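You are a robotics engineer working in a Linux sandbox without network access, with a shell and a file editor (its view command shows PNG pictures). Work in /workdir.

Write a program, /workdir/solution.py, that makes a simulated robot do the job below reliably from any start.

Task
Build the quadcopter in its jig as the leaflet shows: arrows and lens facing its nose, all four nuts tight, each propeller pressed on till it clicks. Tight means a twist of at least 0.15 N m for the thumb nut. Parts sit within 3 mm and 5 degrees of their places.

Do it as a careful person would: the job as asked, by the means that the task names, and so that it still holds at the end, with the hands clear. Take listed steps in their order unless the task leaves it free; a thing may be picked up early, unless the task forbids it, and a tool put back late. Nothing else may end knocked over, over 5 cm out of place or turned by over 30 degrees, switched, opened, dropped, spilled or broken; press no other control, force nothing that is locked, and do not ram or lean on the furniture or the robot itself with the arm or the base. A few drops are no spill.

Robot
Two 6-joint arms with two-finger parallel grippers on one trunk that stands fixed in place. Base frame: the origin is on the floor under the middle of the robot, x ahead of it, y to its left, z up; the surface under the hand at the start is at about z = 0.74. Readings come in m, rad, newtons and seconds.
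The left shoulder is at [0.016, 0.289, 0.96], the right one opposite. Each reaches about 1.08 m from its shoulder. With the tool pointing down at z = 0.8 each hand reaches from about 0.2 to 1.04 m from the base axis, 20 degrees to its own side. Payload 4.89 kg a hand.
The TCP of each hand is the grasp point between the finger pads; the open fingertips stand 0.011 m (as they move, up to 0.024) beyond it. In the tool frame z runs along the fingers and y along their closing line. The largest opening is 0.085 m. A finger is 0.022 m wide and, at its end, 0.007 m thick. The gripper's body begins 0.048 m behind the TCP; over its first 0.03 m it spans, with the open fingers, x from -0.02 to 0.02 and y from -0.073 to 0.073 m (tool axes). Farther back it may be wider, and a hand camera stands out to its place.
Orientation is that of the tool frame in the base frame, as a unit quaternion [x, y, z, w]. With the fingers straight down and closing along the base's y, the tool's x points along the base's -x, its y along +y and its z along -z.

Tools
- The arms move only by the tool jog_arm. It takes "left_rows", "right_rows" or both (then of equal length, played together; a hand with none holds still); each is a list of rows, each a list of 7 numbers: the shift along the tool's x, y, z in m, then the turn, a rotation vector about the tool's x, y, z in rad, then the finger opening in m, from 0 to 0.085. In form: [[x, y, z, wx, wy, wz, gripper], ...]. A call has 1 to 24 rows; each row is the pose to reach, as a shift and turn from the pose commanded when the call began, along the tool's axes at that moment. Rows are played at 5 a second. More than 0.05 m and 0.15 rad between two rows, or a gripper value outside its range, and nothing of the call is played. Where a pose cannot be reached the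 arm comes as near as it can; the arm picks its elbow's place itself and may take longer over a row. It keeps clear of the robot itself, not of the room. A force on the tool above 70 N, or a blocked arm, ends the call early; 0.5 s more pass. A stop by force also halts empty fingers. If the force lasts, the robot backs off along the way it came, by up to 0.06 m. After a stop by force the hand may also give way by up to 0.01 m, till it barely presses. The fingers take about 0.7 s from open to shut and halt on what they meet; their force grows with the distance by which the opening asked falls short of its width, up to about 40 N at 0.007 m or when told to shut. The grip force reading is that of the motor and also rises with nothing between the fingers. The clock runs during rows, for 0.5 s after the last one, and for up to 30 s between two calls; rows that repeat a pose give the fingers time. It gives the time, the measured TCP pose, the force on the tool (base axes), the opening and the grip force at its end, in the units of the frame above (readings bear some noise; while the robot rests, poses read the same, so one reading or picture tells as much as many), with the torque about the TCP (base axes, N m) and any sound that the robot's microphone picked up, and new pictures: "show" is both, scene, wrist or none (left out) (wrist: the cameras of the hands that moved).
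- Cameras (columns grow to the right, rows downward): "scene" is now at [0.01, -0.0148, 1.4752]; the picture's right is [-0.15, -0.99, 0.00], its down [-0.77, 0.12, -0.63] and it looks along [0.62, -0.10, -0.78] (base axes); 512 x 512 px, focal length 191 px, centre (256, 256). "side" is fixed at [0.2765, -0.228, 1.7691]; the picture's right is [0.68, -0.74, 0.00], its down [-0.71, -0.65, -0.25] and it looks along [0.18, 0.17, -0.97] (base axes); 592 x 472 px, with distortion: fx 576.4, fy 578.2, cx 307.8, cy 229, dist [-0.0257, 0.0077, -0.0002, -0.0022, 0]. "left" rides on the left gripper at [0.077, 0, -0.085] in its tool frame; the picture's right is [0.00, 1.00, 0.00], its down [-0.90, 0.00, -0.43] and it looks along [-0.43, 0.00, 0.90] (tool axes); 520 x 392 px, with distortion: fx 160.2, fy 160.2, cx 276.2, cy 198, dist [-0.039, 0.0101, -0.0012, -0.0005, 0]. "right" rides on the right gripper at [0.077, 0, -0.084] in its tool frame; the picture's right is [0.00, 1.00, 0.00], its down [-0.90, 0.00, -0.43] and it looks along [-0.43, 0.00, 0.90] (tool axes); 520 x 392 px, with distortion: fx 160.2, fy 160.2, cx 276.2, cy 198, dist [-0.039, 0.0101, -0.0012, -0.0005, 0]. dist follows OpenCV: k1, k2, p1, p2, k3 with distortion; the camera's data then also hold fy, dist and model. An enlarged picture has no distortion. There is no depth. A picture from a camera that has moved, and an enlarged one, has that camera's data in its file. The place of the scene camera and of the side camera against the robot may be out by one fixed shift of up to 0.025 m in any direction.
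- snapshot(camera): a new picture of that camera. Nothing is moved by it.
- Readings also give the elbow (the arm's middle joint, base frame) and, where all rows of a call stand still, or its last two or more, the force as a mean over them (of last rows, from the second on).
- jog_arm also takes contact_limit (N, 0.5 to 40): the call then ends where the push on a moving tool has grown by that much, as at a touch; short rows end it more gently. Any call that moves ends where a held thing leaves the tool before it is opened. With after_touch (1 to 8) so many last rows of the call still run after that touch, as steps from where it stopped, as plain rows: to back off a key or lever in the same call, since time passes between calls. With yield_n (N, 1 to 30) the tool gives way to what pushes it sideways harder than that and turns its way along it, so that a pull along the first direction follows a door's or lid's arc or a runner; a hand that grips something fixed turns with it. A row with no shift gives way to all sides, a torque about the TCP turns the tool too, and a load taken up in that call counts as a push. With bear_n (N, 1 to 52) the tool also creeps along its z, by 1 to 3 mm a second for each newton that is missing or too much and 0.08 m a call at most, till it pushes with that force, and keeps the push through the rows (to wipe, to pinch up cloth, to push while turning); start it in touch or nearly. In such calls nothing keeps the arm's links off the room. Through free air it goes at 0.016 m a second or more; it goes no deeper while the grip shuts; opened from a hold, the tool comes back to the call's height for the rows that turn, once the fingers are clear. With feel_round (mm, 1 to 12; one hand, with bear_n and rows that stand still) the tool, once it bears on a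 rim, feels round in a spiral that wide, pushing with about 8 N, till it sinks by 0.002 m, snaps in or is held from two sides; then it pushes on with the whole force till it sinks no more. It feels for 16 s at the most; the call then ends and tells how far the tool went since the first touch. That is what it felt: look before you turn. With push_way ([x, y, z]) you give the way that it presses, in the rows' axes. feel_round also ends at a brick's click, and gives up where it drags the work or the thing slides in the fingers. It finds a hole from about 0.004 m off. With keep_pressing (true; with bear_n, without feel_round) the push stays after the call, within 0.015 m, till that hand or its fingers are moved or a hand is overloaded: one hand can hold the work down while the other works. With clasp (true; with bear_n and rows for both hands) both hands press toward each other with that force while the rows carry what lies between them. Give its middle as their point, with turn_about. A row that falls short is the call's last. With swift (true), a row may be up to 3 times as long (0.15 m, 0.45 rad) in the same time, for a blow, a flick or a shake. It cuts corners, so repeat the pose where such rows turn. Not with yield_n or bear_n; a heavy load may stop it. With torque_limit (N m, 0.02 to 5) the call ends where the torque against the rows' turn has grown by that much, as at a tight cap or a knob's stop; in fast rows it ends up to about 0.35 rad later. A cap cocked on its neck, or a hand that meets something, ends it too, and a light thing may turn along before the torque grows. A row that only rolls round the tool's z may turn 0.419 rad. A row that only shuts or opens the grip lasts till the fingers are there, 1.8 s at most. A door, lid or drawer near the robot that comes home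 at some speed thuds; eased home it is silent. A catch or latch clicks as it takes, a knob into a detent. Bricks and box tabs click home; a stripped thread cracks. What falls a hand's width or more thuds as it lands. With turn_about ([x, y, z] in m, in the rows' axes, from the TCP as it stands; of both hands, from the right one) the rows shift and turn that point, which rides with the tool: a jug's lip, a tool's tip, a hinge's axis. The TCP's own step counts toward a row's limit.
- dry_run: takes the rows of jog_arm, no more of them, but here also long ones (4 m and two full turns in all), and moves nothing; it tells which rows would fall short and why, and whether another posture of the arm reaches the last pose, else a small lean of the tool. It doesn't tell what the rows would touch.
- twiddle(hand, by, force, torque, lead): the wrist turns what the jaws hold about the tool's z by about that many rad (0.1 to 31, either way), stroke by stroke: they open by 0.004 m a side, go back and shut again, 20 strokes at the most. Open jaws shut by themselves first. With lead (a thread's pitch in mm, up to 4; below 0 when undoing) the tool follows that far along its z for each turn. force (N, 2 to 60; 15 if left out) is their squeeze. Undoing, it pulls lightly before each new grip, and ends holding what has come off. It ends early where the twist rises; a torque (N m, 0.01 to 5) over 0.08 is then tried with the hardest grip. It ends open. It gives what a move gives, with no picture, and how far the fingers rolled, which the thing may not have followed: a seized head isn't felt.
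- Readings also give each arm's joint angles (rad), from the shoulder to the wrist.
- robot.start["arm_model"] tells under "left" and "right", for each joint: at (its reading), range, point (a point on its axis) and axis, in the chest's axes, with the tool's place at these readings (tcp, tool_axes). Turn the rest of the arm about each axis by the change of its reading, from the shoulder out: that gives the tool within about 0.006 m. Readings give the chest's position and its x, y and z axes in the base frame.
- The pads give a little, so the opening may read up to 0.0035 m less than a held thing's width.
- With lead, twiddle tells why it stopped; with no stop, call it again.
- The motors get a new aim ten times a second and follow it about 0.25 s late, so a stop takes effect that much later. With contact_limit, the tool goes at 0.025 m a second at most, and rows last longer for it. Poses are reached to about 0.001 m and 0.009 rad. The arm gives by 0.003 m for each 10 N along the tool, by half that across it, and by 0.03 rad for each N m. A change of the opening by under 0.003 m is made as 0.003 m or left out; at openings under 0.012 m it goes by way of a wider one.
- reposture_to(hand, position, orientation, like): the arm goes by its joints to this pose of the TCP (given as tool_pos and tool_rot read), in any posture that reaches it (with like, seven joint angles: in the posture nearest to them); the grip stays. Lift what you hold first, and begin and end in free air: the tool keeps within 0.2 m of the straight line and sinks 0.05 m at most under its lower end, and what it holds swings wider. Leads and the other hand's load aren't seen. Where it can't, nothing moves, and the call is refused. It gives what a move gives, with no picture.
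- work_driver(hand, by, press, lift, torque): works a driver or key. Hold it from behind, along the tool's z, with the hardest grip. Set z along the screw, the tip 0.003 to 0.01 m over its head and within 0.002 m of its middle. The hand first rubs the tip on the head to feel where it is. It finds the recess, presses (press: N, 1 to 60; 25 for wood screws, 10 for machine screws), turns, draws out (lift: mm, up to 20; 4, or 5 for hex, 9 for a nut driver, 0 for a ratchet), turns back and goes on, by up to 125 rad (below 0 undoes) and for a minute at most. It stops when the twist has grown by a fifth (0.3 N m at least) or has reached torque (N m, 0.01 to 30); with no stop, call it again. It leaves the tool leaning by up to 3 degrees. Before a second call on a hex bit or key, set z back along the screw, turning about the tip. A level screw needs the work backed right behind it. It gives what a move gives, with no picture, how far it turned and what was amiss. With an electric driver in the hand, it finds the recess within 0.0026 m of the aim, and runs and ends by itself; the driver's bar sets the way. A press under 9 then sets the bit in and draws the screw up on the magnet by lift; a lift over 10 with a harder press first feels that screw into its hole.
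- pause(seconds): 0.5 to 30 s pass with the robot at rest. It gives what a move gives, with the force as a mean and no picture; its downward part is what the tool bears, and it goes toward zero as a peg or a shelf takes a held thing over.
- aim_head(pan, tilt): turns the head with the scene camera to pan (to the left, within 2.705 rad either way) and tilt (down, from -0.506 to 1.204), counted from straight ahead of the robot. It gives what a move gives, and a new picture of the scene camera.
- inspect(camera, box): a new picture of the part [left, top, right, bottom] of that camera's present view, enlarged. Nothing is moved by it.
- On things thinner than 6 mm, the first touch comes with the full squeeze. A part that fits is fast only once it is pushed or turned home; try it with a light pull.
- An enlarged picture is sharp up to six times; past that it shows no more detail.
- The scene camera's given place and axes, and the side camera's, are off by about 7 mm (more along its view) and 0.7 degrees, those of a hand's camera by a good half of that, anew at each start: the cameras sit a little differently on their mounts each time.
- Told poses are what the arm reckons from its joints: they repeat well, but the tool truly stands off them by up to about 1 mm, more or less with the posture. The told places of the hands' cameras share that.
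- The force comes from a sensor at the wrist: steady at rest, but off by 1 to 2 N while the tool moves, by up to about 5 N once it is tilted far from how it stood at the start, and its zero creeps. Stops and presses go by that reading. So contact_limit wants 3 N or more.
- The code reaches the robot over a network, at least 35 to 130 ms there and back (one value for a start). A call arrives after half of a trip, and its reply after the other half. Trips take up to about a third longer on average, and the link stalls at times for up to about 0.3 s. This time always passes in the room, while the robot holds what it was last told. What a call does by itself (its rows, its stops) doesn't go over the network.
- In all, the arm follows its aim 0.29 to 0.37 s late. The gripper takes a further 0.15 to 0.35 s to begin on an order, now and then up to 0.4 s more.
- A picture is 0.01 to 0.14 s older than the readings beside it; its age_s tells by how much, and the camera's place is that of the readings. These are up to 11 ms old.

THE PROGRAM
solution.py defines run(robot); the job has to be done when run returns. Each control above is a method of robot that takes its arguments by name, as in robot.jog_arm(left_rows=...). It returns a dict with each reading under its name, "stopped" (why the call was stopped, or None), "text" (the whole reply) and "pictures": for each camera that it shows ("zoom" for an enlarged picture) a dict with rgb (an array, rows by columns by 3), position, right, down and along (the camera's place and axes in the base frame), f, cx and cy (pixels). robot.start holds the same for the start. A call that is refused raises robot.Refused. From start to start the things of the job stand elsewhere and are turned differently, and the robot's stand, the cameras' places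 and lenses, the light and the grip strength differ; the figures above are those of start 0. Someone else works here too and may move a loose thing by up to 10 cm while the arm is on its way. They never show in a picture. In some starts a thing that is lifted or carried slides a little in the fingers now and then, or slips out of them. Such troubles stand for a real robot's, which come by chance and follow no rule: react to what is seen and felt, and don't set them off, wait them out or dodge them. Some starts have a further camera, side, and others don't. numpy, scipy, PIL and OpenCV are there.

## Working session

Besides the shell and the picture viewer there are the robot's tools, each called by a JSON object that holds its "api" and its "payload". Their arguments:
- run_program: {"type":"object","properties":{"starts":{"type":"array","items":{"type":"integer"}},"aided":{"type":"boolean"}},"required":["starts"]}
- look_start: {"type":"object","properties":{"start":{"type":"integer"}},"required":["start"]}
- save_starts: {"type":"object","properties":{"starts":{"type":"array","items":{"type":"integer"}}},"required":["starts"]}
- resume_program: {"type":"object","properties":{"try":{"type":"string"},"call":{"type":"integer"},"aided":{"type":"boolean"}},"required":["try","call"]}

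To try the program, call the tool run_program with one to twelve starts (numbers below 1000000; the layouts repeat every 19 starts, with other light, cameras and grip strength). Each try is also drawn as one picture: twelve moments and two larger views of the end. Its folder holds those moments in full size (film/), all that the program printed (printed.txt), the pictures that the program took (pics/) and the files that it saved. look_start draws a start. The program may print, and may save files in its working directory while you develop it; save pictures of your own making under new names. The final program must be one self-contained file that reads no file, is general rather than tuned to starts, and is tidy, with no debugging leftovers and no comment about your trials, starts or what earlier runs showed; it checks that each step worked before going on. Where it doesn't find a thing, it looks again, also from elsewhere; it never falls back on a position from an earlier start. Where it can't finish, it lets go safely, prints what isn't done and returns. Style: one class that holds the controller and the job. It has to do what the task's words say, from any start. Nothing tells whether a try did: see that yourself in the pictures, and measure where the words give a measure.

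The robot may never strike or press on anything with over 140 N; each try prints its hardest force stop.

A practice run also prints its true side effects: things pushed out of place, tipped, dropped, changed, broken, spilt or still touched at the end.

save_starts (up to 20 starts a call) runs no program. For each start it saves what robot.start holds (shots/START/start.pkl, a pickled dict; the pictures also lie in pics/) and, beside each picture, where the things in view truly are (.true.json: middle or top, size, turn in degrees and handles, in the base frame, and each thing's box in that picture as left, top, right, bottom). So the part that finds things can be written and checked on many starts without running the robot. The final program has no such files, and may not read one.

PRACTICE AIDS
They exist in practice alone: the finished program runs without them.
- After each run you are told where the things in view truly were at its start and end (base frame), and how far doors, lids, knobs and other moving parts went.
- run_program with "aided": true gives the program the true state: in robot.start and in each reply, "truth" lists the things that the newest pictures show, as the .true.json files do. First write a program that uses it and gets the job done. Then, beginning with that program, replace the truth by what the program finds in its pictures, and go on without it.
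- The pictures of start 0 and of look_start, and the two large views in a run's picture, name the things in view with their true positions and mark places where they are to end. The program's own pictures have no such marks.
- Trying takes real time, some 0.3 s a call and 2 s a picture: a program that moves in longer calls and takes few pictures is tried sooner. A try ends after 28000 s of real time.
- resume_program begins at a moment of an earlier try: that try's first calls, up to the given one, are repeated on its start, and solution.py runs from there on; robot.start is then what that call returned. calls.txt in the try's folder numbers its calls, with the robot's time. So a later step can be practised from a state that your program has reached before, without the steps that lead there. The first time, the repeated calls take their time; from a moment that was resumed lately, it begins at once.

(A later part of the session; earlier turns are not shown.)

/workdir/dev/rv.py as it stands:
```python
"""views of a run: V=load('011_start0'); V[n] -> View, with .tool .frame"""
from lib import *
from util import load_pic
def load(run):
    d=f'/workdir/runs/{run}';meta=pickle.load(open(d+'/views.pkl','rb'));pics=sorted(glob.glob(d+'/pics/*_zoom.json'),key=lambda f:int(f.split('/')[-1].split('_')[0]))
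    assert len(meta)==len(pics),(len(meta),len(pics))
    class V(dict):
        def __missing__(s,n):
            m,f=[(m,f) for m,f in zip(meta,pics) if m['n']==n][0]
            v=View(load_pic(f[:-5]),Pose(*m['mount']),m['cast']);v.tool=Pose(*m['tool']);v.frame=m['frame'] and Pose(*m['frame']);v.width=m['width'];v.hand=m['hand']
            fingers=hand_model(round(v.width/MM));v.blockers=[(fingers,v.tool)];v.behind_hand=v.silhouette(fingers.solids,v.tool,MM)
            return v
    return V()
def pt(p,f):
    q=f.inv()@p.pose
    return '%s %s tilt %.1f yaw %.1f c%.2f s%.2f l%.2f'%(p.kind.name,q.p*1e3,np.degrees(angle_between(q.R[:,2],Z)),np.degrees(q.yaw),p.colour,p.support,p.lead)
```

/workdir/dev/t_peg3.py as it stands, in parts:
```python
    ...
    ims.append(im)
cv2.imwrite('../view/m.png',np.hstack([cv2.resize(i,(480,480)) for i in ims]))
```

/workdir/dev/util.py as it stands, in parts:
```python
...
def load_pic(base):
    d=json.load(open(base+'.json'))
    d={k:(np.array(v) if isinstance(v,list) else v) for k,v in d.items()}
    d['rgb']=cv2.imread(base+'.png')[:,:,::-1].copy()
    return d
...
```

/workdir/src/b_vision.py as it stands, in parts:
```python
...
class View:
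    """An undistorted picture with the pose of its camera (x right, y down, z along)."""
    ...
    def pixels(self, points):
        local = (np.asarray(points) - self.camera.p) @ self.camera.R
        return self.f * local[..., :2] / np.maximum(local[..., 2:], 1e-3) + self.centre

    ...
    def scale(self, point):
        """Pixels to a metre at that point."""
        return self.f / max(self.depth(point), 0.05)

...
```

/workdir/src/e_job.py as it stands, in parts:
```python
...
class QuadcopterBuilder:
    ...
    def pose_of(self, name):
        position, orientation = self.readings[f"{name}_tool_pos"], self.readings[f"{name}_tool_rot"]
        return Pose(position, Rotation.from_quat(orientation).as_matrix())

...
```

View /workdir/view/m.png

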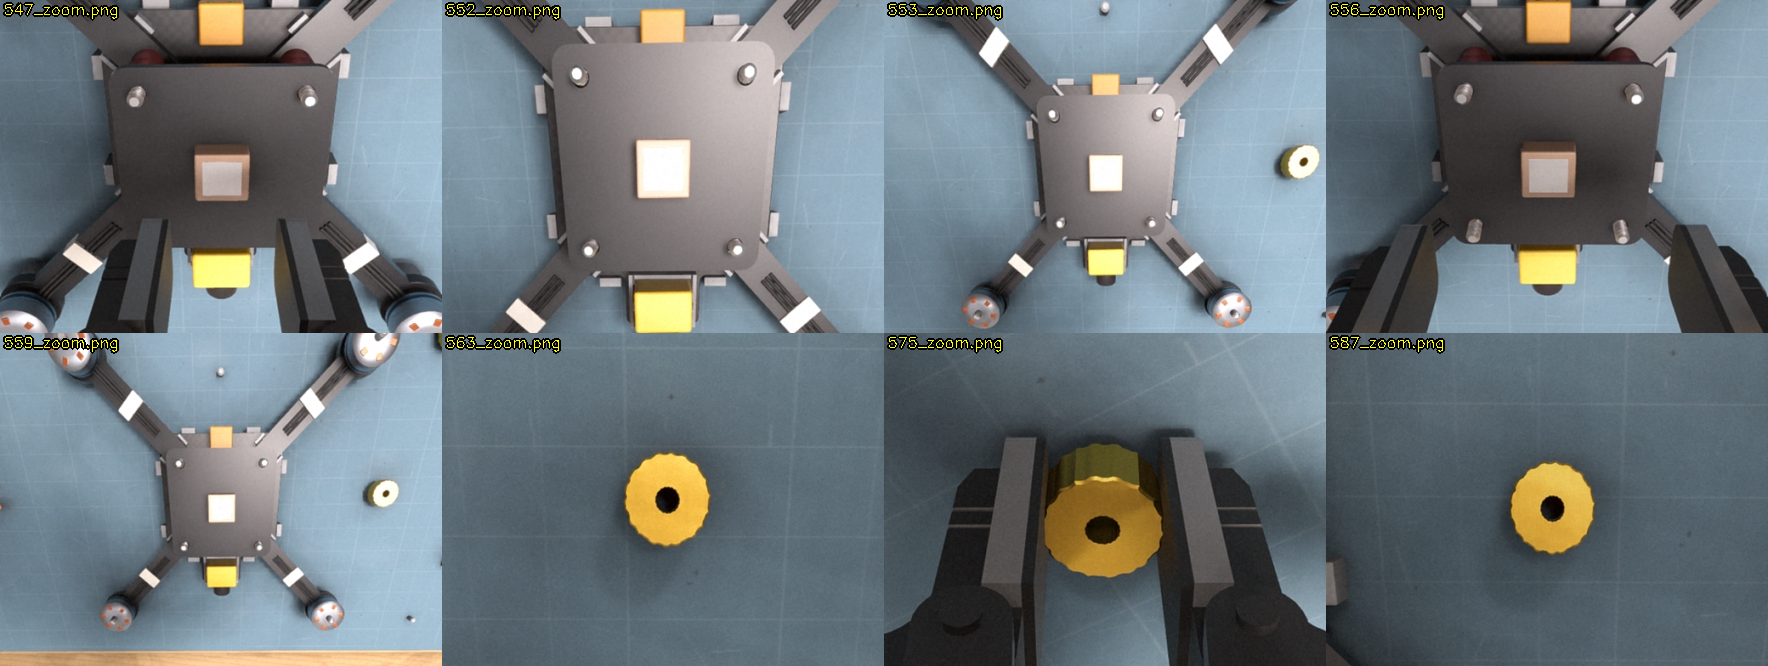

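```bash
cd /workdir/dev && cat > t_tilt.py <<'E'
from rv import *
import json,sys
run=sys.argv[1];jig=np.array(eval(sys.argv[2]));tmax=float(sys.argv[3])
fs=sorted(glob.glob(f'/workdir/runs/{run}/pics/*_zoom.json'),key=lambda f:int(f.split('/')[-1].split('_')[0]))
ins=[c for c in (l.split() for l in open(f'/workdir/runs/{run}/calls.txt')) if c[3]=='inspect']
ims=[]
for f,c in zip(fs,ins):
    d=json.load(open(f));p=np.array(d['position'])
    if abs(p[2]-1.0265)<0.002 and 340<d['f']<380 and float(c[1])<tmax:
        v=View(load_pic(f[:-5]));u=v.pixels(np.r_[jig,.7675]);r=int(.062*v.scale(np.r_[jig,.7675]));a,b=np.round(u).astype(int)
        im=cv2.resize(np.ascontiguousarray(v.rgb[b-r:b+r,a-r:a+r,::-1]).astype(np.uint8),(340,340),interpolation=cv2.INTER_CUBIC)
        cv2.putText(im,f'c{c[0]} {c[1]}s',(3,14),0,.5,(0,255,255),1);ims.append(im)
while len(ims)%5: ims.append(ims[0]*0)
cv2.imwrite('../view/m.png',np.vstack([np.hstack(ims[i:i+5]) for i in range(0,len(ims),5)]))
E
python t_tilt.py 020_start205 '(.51,.03)' 800
```

```text
(no output)
```

View /workdir/view/m.png

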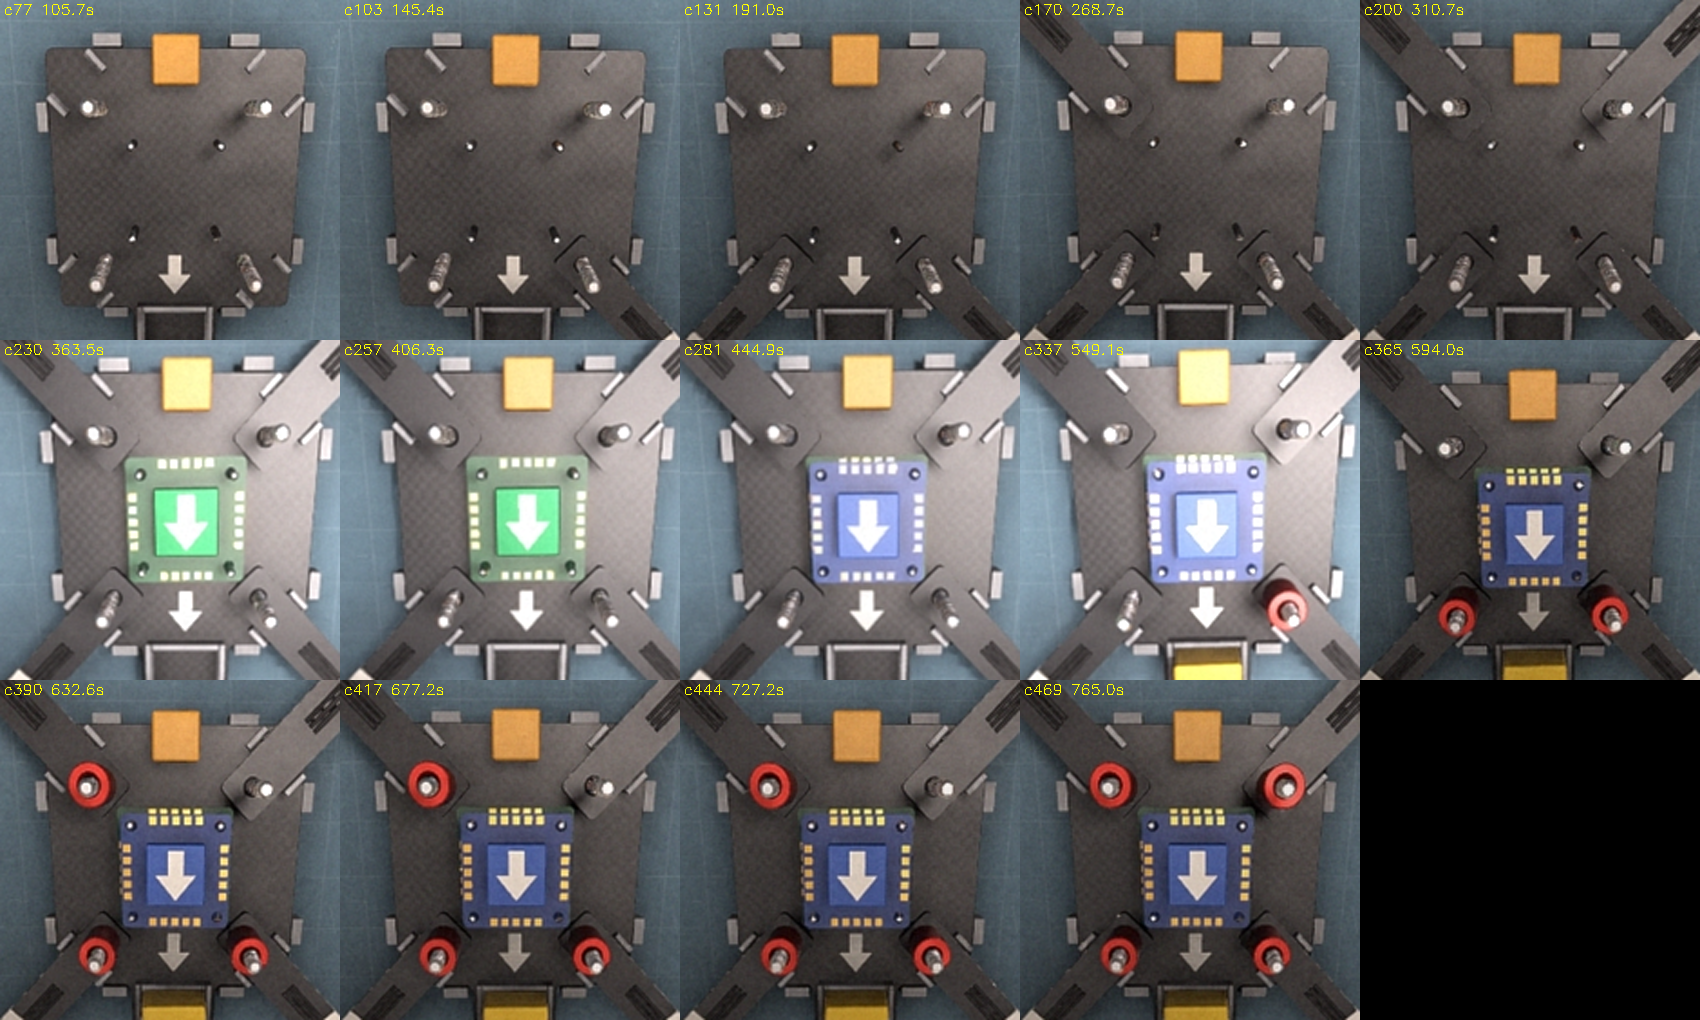

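```bash
cd /workdir && grep -B4 -A5 'lowered' runs/019_start195/log.txt | sed -n '/== camera/,/== front left sleeve/p' | cut -c1-170 | head -30; python - <<'E'
import glob,re,collections,numpy as np
H=collections.defaultdict(list)
for f in sorted(glob.glob('runs/01[6-9]_start*/log.txt')):
    kind=None;touch=False
    for l in open(f):
        m=re.search(r'reloc \d ([a-z ]+) \[',l)
        if m: kind=m[1].replace('green ','').replace('orange ','')
        if "'contact_limit': 7" in l and 'touch' in l: touch=True
        m=re.search(r'lowered[^-\d]*(-?[\d.]+)',l)
        if m: H[kind].append((float(m[1]),touch));touch=False
for k,v in H.items():
    a=np.array(v);print(k,len(a),'touch %.2f'%a[:,1].mean(),np.percentile(a[:,0],[0,5,25,50,75,95,100]).round(1))
E
grep -h lowered runs/019_start195/log.txt | head -8 | cut -c1-150
```

```text
 368.9 c244  == camera
 371.0 c246    WORK r [0.2 0.1] [0.1 0.1 0.  0.7]
 371.0 c246    chose right camera [131.4 -109.2 -12.0] tilt 0.0 yaw 10.9 c1.31 s0.56 l0.24
 376.8 c249    reloc 1 camera [131.4 -109.6 -11.9] tilt 0.0 yaw 11.2 c1.59 s0.55 l0.04
--
 399.0 c262    settle miss [-0.3 -0.1 -0.4]
 402.6 c265    gripped d [ 0.1  0.4 -0. ] [ 0.  -0.  -0.8] own c1.01 s0.59 F[-0.4 -0.4  0.3] w23.9 g34
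 406.8 c268    inhand d [-0.8 -0.3 -0.2] [ 0.1 -2.   0.9] own c1.09 s0.56 
 410.4 c271    settle miss [-0.6 -0.2 -0.4]
 415.0 c272    lowered to -1.9 (rest 0.0) F[ 1.  -0.2  3.7] w23.9 g34
 418.4 c275    examine OK camera [55.3 0.5 -0.0] tilt 0.0 yaw 0.6 c1.05 s0.58 l0.27 d [ 0.3  0.5 -0. ]
 418.4 c275  == front left sleeve
motor arm 195 touch 0.49 [-1.3 -1.1 -0.6 -0.4 -0.1  0.5 41.1]
speed controller 52 touch 0.44 [-1.1 -0.9 -0.6 -0.4 -0.2  2.5 24.8]
flight controller 51 touch 0.29 [ 7.5  7.6  7.8  8.2  8.4 13.5 13.5]
camera 72 touch 0.39 [-4.  -2.5 -1.5 -1.2  5.8  6.7  7.6]
sleeve 204 touch 0.36 [ 3.8  4.3  4.9  5.2  5.5 39.4 42.4]
top plate 52 touch 0.42 [30.1 30.2 30.6 30.8 31.  33.  45.6]
thumb nut 204 touch 0.62 [36.7 37.4 37.7 38.  38.3 40.5 42.5]
propeller 198 touch 0.34 [25.4 27.3 27.8 28.4 30.4 31.6 32.7]
 150.6 c104    lowered to -0.4 (rest 0.0) F[-1.1  1.   5.8] w16.0 g22
 192.2 c131    lowered to -0.1 (rest 0.0) F[-0.2  0.1  1.2] w16.0 g24
 228.9 c157    lowered to -0.6 (rest 0.0) F[-0.1  0.8  4.2] w16.0 g26
 273.8 c185    lowered to 0.5 (rest 0.0) F[ 0.3 -0.6  1.5] w16.0 g22
 320.6 c213    lowered to -0.2 (rest 0.0) F[ 0.4 -0.4  0.2] w22.0 g35
 365.2 c241    lowered to 7.9 (rest 8.7) F[-0.7 -0.3  4.2] w20.0 g35
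 415.0 c272    lowered to -1.9 (rest 0.0) F[ 1.  -0.2  3.7] w23.9 g34
 453.0 c299    lowered to 40.1 (rest 6.0) F[ 0.5 -0.3  0.1] w12.8 g26
```

```bash
cd /workdir/dev && python t_tilt.py 020_start190 '(.51,-.12)' 760; cat t_work2.py | cut -c1-240; cat tw_bump.py | cut -c1-200; grep -n 'def leeway' -A12 ../src/b_vision.py; grep -n 'def fit_edges' -A28 ../src/b_vision.py
```

```text
from rv import *
import re
class Fake(QuadcopterBuilder):
    def __init__(s): s.loose=[];s.seats=leaflet_steps();s.hand=type('H',(),{'viewpoint':lambda *a:None})()
    def travel(s,*a,**k):pass
    def look(s,*a): return s.v
for run in sys.argv[1:]:
    V=load(run);F=Fake();L=open(f'/workdir/runs/{run}/log.txt').read().split('\n');name=None;n=0;T=0
    for l in L:
        if ' == ' in l: name=l.split('== ')[1]
        if ' WORK ' in l:
            k=[s.name for s in F.seats].index(name)+(l is [x for x in L if ' WORK ' in x][-1])
            for i,s in enumerate(F.seats): s.pose=s.pose_at(s.height) if i<k else None
            F.v=V[int(l.split()[1][1:])];F.hand.frame=F.v.frame;t=time.time();arms=[a for a in F.seats[:4] if a.pose];st=F.measure_work(arms);T+=time.time()-t;n+=1
            new=np.r_[st[:2]*1e3,[1e3*a.pose_at(0).inv()(a.pose(X*MOTOR*MM))[1] for a in arms]]
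            old=np.array([float(x) for x in re.findall(r'-?\d+\.\d*',l[l.index('WORK')+7:])])
            if len(old)!=len(new) or np.abs(old-new).max()>.5: print(run[4:],l.split()[1],k,new,'old',old)
    print(run,n,'%.1f s each'%(T/n))
def TWEAK(B):
    L = {0: (0.51, -0.12), 1: (0.46, -0.02), 2: (0.51, 0.03), 3: (0.51, -0.07), 4: (0.46, -0.12), 5: (0.46, -0.07), 6: (0.51, -0.02), 7: (0.46, 0.03), 8: (0.56, -0.02), 9: (0.51, -0.07), 10: (0.51, -0
    rng = np.random.default_rng(int(abs(B.readings["right_tool_pos"][0]) * 1e4))
    def bump(s, r, seat, part):
        f = s.hand.frame; lay = min(L, key=lambda k: np.linalg.norm(f.p[:2] - L[k]))
        if lay not in BUMP or seat.name not in ("rear left arm", "camera", "rear left sleeve", "top plate") or getattr(seat, "bumped", 0): return
        seat.bumped = 1; k = rng.integers(4); way = turn(Z * (k * np.pi / 2 + rng.uniform(-.3, .3))) @ X * rng.uniform(.003, .006)
        sx, sy = -np.sign(way[0] + 1e-9), -np.sign(way[1] + 1e-9)
        tool = pointing_down(f(np.array([-27 * sx, -27 * sy, 35.5 + reach(5)]) * MM), 0)
        s.approach(tool, 0.02); s.set_fingers(0); s.shift(Z * .0045, .002, hold=1); s.shift(way, .002, hold=1); s.shift(-Z * .002, .002, hold=1); s.set_fingers(.02); s.shift(Z * .04, .01)
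        _say("  BUMP", way * 1e3)
    _wrap("fasten", bump)
BUMP = (0,)
246:def leeway(shift, twist, axes=np.eye(3), pivot=np.zeros(3)):
247-    """The stiffness of a prior pose, from its leeway along and about three axes through a pivot."""
248-    moves = np.block([[axes.T, axes.T @ np.cross(pivot, np.eye(3))], [np.zeros((3, 3)), axes.T]])
249-    return moves.T @ np.diag(1 / np.r_[np.ones(3) * shift, np.ones(3) * twist] ** 2) @ moves
250-
251-
252-def fit_edges(model, prior, views, spreads, stiffness, start=None):
253-    """Slides a model onto the pictures' edges, looking ever less far (mm) for them."""
254-    pose, support = start or prior, 0.0
255-    for spread in spreads:
256-        searches = [EdgeSearch(view, model, pose, spread * MM) for view in views]
257-        step, support = solve_edges([(s, s.jacobian(pose.p)) for s in searches if s.count],
258-                                    stiffness, prior.step_to(pose))
252:def fit_edges(model, prior, views, spreads, stiffness, start=None):
253-    """Slides a model onto the pictures' edges, looking ever less far (mm) for them."""
254-    pose, support = start or prior, 0.0
255-    for spread in spreads:
256-        searches = [EdgeSearch(view, model, pose, spread * MM) for view in views]
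257-        step, support = solve_edges([(s, s.jacobian(pose.p)) for s in searches if s.count],
258-                                    stiffness, prior.step_to(pose))
259-        pose = pose.nudged(step)
260-    return pose, support
261-
262-
263-def fit_mount(model, pose, views):
264-    """Finds how a hand camera sits on its mount from pictures of one level thing."""
265-    mount, support = Pose(), 0.0
266-    stiffness = np.diag(1 / np.array([0.01] * 3 + [0.002, 0.002, 0.05] + [0.004] * 3 + [0.008] * 3) ** 2)
267-    for spread in (6, 5, 4, 3, 2, 1.5, 1, 0.6, 0.4, 0.3, 0.2):
268-        terms = []
269-        for view in views:
270-            view.camera = view.told @ mount
271-            search = EdgeSearch(view, model, pose, spread * MM)
272-            if search.count:
273-                moved = -search.jacobian(view.camera.p)
274-                terms.append((search, np.c_[search.jacobian(pose.p), moved[:, :3] @ view.told.R,
275-                                            moved[:, 3:] @ view.told.R]))
276-        away = np.r_[0, 0, 0, np.cross(Z, pose.R[:, 2]), Pose().step_to(mount)]
277-        step, support = solve_edges(terms, stiffness, away)
278-        pose, mount = pose.nudged(step[:6]), mount.nudged(step[6:])
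279-    return mount, pose, support
280-
```

View /workdir/view/m.png

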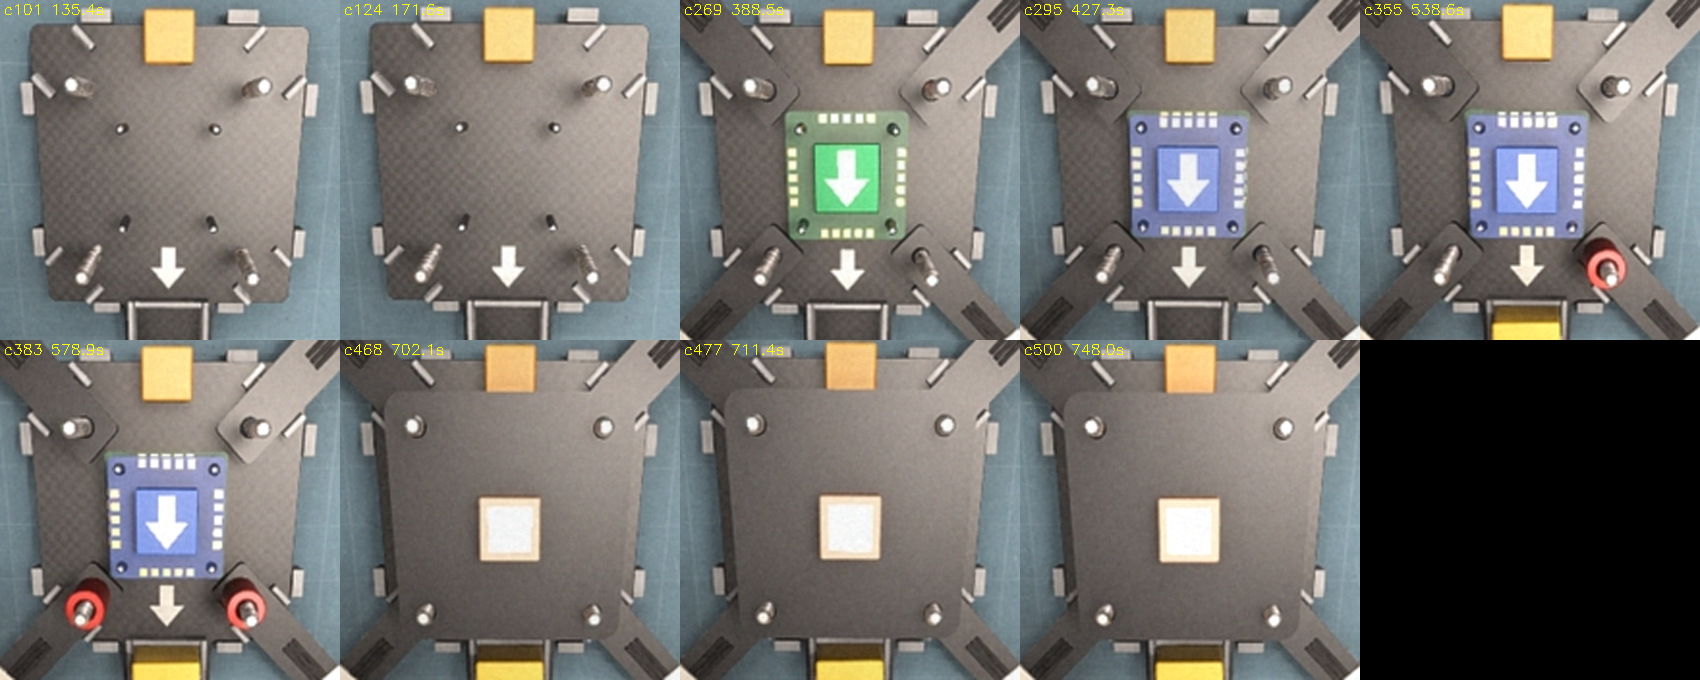

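```bash
cd /workdir; wc -l src/*; grep -n "def " src/e_job.py src/d_bench.py
```

```text
   327 src/a_geom.py
   281 src/b_vision.py
   310 src/c_kit.py
   358 src/d_bench.py
   850 src/e_job.py
  2126 total
src/e_job.py:15:def find_mat(view):
src/e_job.py:29:    def __init__(self, robot):
src/e_job.py:43:    def call(self, control, **arguments):
src/e_job.py:49:    def pose_of(self, name):
src/e_job.py:54:    def tool(self):
src/e_job.py:58:    def width(self):
src/e_job.py:61:    def rows(self, poses):
src/e_job.py:71:    def anchor(self):
src/e_job.py:76:    def play(self, poses, **options):
src/e_job.py:100:    def move(self, goal, step=0.045, hold=0, **options):
src/e_job.py:103:    def shift(self, way, step=0.045, hold=0, **options):
src/e_job.py:106:    def set_fingers(self, opening):
src/e_job.py:110:    def settle(self, goal):
src/e_job.py:122:    def cruise_level(self):
src/e_job.py:125:    def route(self, start, goal):
src/e_job.py:144:    def travel(self, goal, hold=1):
src/e_job.py:147:    def in_reach(self, goals):
src/e_job.py:156:    def rise(self):
src/e_job.py:163:    def park(self):
src/e_job.py:166:    def use(self, hand):
src/e_job.py:173:    def things(self, without=None):
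src/e_job.py:180:    def planner(self, without=None):
src/e_job.py:184:    def look(self, point, half):
src/e_job.py:197:    def look_at(self, part):
src/e_job.py:212:    def stand_to_see(self, point, distance, lean, heading):
src/e_job.py:225:    def find_frame(self, guess):
src/e_job.py:239:    def calibrate(self, guess):
src/e_job.py:263:    def set_up(self):
src/e_job.py:275:    def sweep(self):
src/e_job.py:289:    def survey(self):
src/e_job.py:295:    def look_round(self, point):
src/e_job.py:301:    def spot(self, view, keep=None):
src/e_job.py:320:    def needed(self, kind):
src/e_job.py:323:    def ranked(self, kind):
src/e_job.py:328:    def patches(self, view, family, tried):
src/e_job.py:338:    def identify(self, place, kinds):
src/e_job.py:349:    def floors(self, kind, place):
src/e_job.py:360:    def free_sites(self, part):
src/e_job.py:365:    def plans(self, part, seat):
src/e_job.py:372:    def plan(self, part, seat):
src/e_job.py:382:    def grounded(self, part, view):
src/e_job.py:389:    def relocate(self, part, views):
src/e_job.py:402:    def measure(self, part, seat):
src/e_job.py:426:    def approach(self, pick, opening):
src/e_job.py:436:    def pinch(self, tool, opening, width):
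src/e_job.py:443:    def grip(self, part, plan):
src/e_job.py:453:    def measure_load(self, lifted=True):
src/e_job.py:487:    def unload(self):
src/e_job.py:494:    def let_go(self):
src/e_job.py:500:    def set_down(self, target):
src/e_job.py:509:    def put_aside(self):
src/e_job.py:524:    def load_height(self):
src/e_job.py:528:    def lower(self, seat):
src/e_job.py:538:    def work_down(self, seat, spiral):
src/e_job.py:550:    def insert(self, seat):
src/e_job.py:554:        def hover():
src/e_job.py:575:    def measure_shaft(self, seat):
src/e_job.py:585:    def screw_down(self, seat):
src/e_job.py:600:    def press_home(self, seat):
src/e_job.py:616:    def fasten(self, seat, part):
src/e_job.py:631:    def accept(self, seat, part, share):
src/e_job.py:641:    def stack(self):
src/e_job.py:646:    def measure_work(self, arms):
src/e_job.py:654:        def best_fit(model, guesses, blockers, shift, twist):
src/e_job.py:671:    def handiest(self, point, yaw, opening):
src/e_job.py:680:    def push_frame(self, strayed):
src/e_job.py:691:    def square_up(self):
src/e_job.py:712:    def hand_for(self, part):
src/e_job.py:717:    def in_the_way(self, seat):
src/e_job.py:732:    def choose(self, seat):
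src/e_job.py:744:    def advance(self, seat):
src/e_job.py:764:    def carry(self, part, plan, seat=None):
src/e_job.py:778:    def clear_round(self, point, radius, without=None):
src/e_job.py:790:    def make_room(self, part):
src/e_job.py:799:    def recover(self):
src/e_job.py:810:    def retry(self, step, attempts, done=lambda: True):
src/e_job.py:826:    def finish(self):
src/e_job.py:835:    def build(self):
src/e_job.py:849:def run(robot):
src/d_bench.py:6:def reach(opening):
src/d_bench.py:12:def hand_model(opening):
src/d_bench.py:23:def palm_points():
src/d_bench.py:33:def hull(opening):
src/d_bench.py:42:    def __init__(self, frame):
src/d_bench.py:53:    def cells(self, points):
src/d_bench.py:56:    def levels(self, point, radius):
src/d_bench.py:61:    def record(self, view):
src/d_bench.py:72:    def outline_leaflet(self):
src/d_bench.py:81:    def draw(self, things):
src/d_bench.py:95:    def __init__(self, bench, things):
src/d_bench.py:105:    def cost(self, poses, points):
src/d_bench.py:117:    def dropped(self, model, pose):
src/d_bench.py:123:    def free_sites(self, radius, near, reserved):
src/d_bench.py:153:    def __lt__(self, other):
src/d_bench.py:157:def split_turn(R):
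src/d_bench.py:179:    def bearing(self, point):
src/d_bench.py:184:    def heading(self, tool):
src/d_bench.py:188:    def cramp(self, tool):
src/d_bench.py:194:    def line(self, start, goal, step=0.045):
src/d_bench.py:202:    def viewpoint(self, point, distance, lean, heading):
src/d_bench.py:216:def eased(up, along, limit):
src/d_bench.py:222:def turning_grasps(part):
src/d_bench.py:247:            def room(up, tips=tips, fingers=fingers @ R.T, corners=corners):
src/d_bench.py:271:    def __init__(self, obstacles, hand):
src/d_bench.py:274:    def cost(self, tools, opening):
src/d_bench.py:286:    def openings(self, grip):
src/d_bench.py:289:    def to_seat(self, part, target):
src/d_bench.py:309:    def pinches(self, part):
src/d_bench.py:322:    def set_down(self, kind, grasp, opening, up, drop, sites, heading):
src/d_bench.py:337:    def to_bench(self, part, sites):
```

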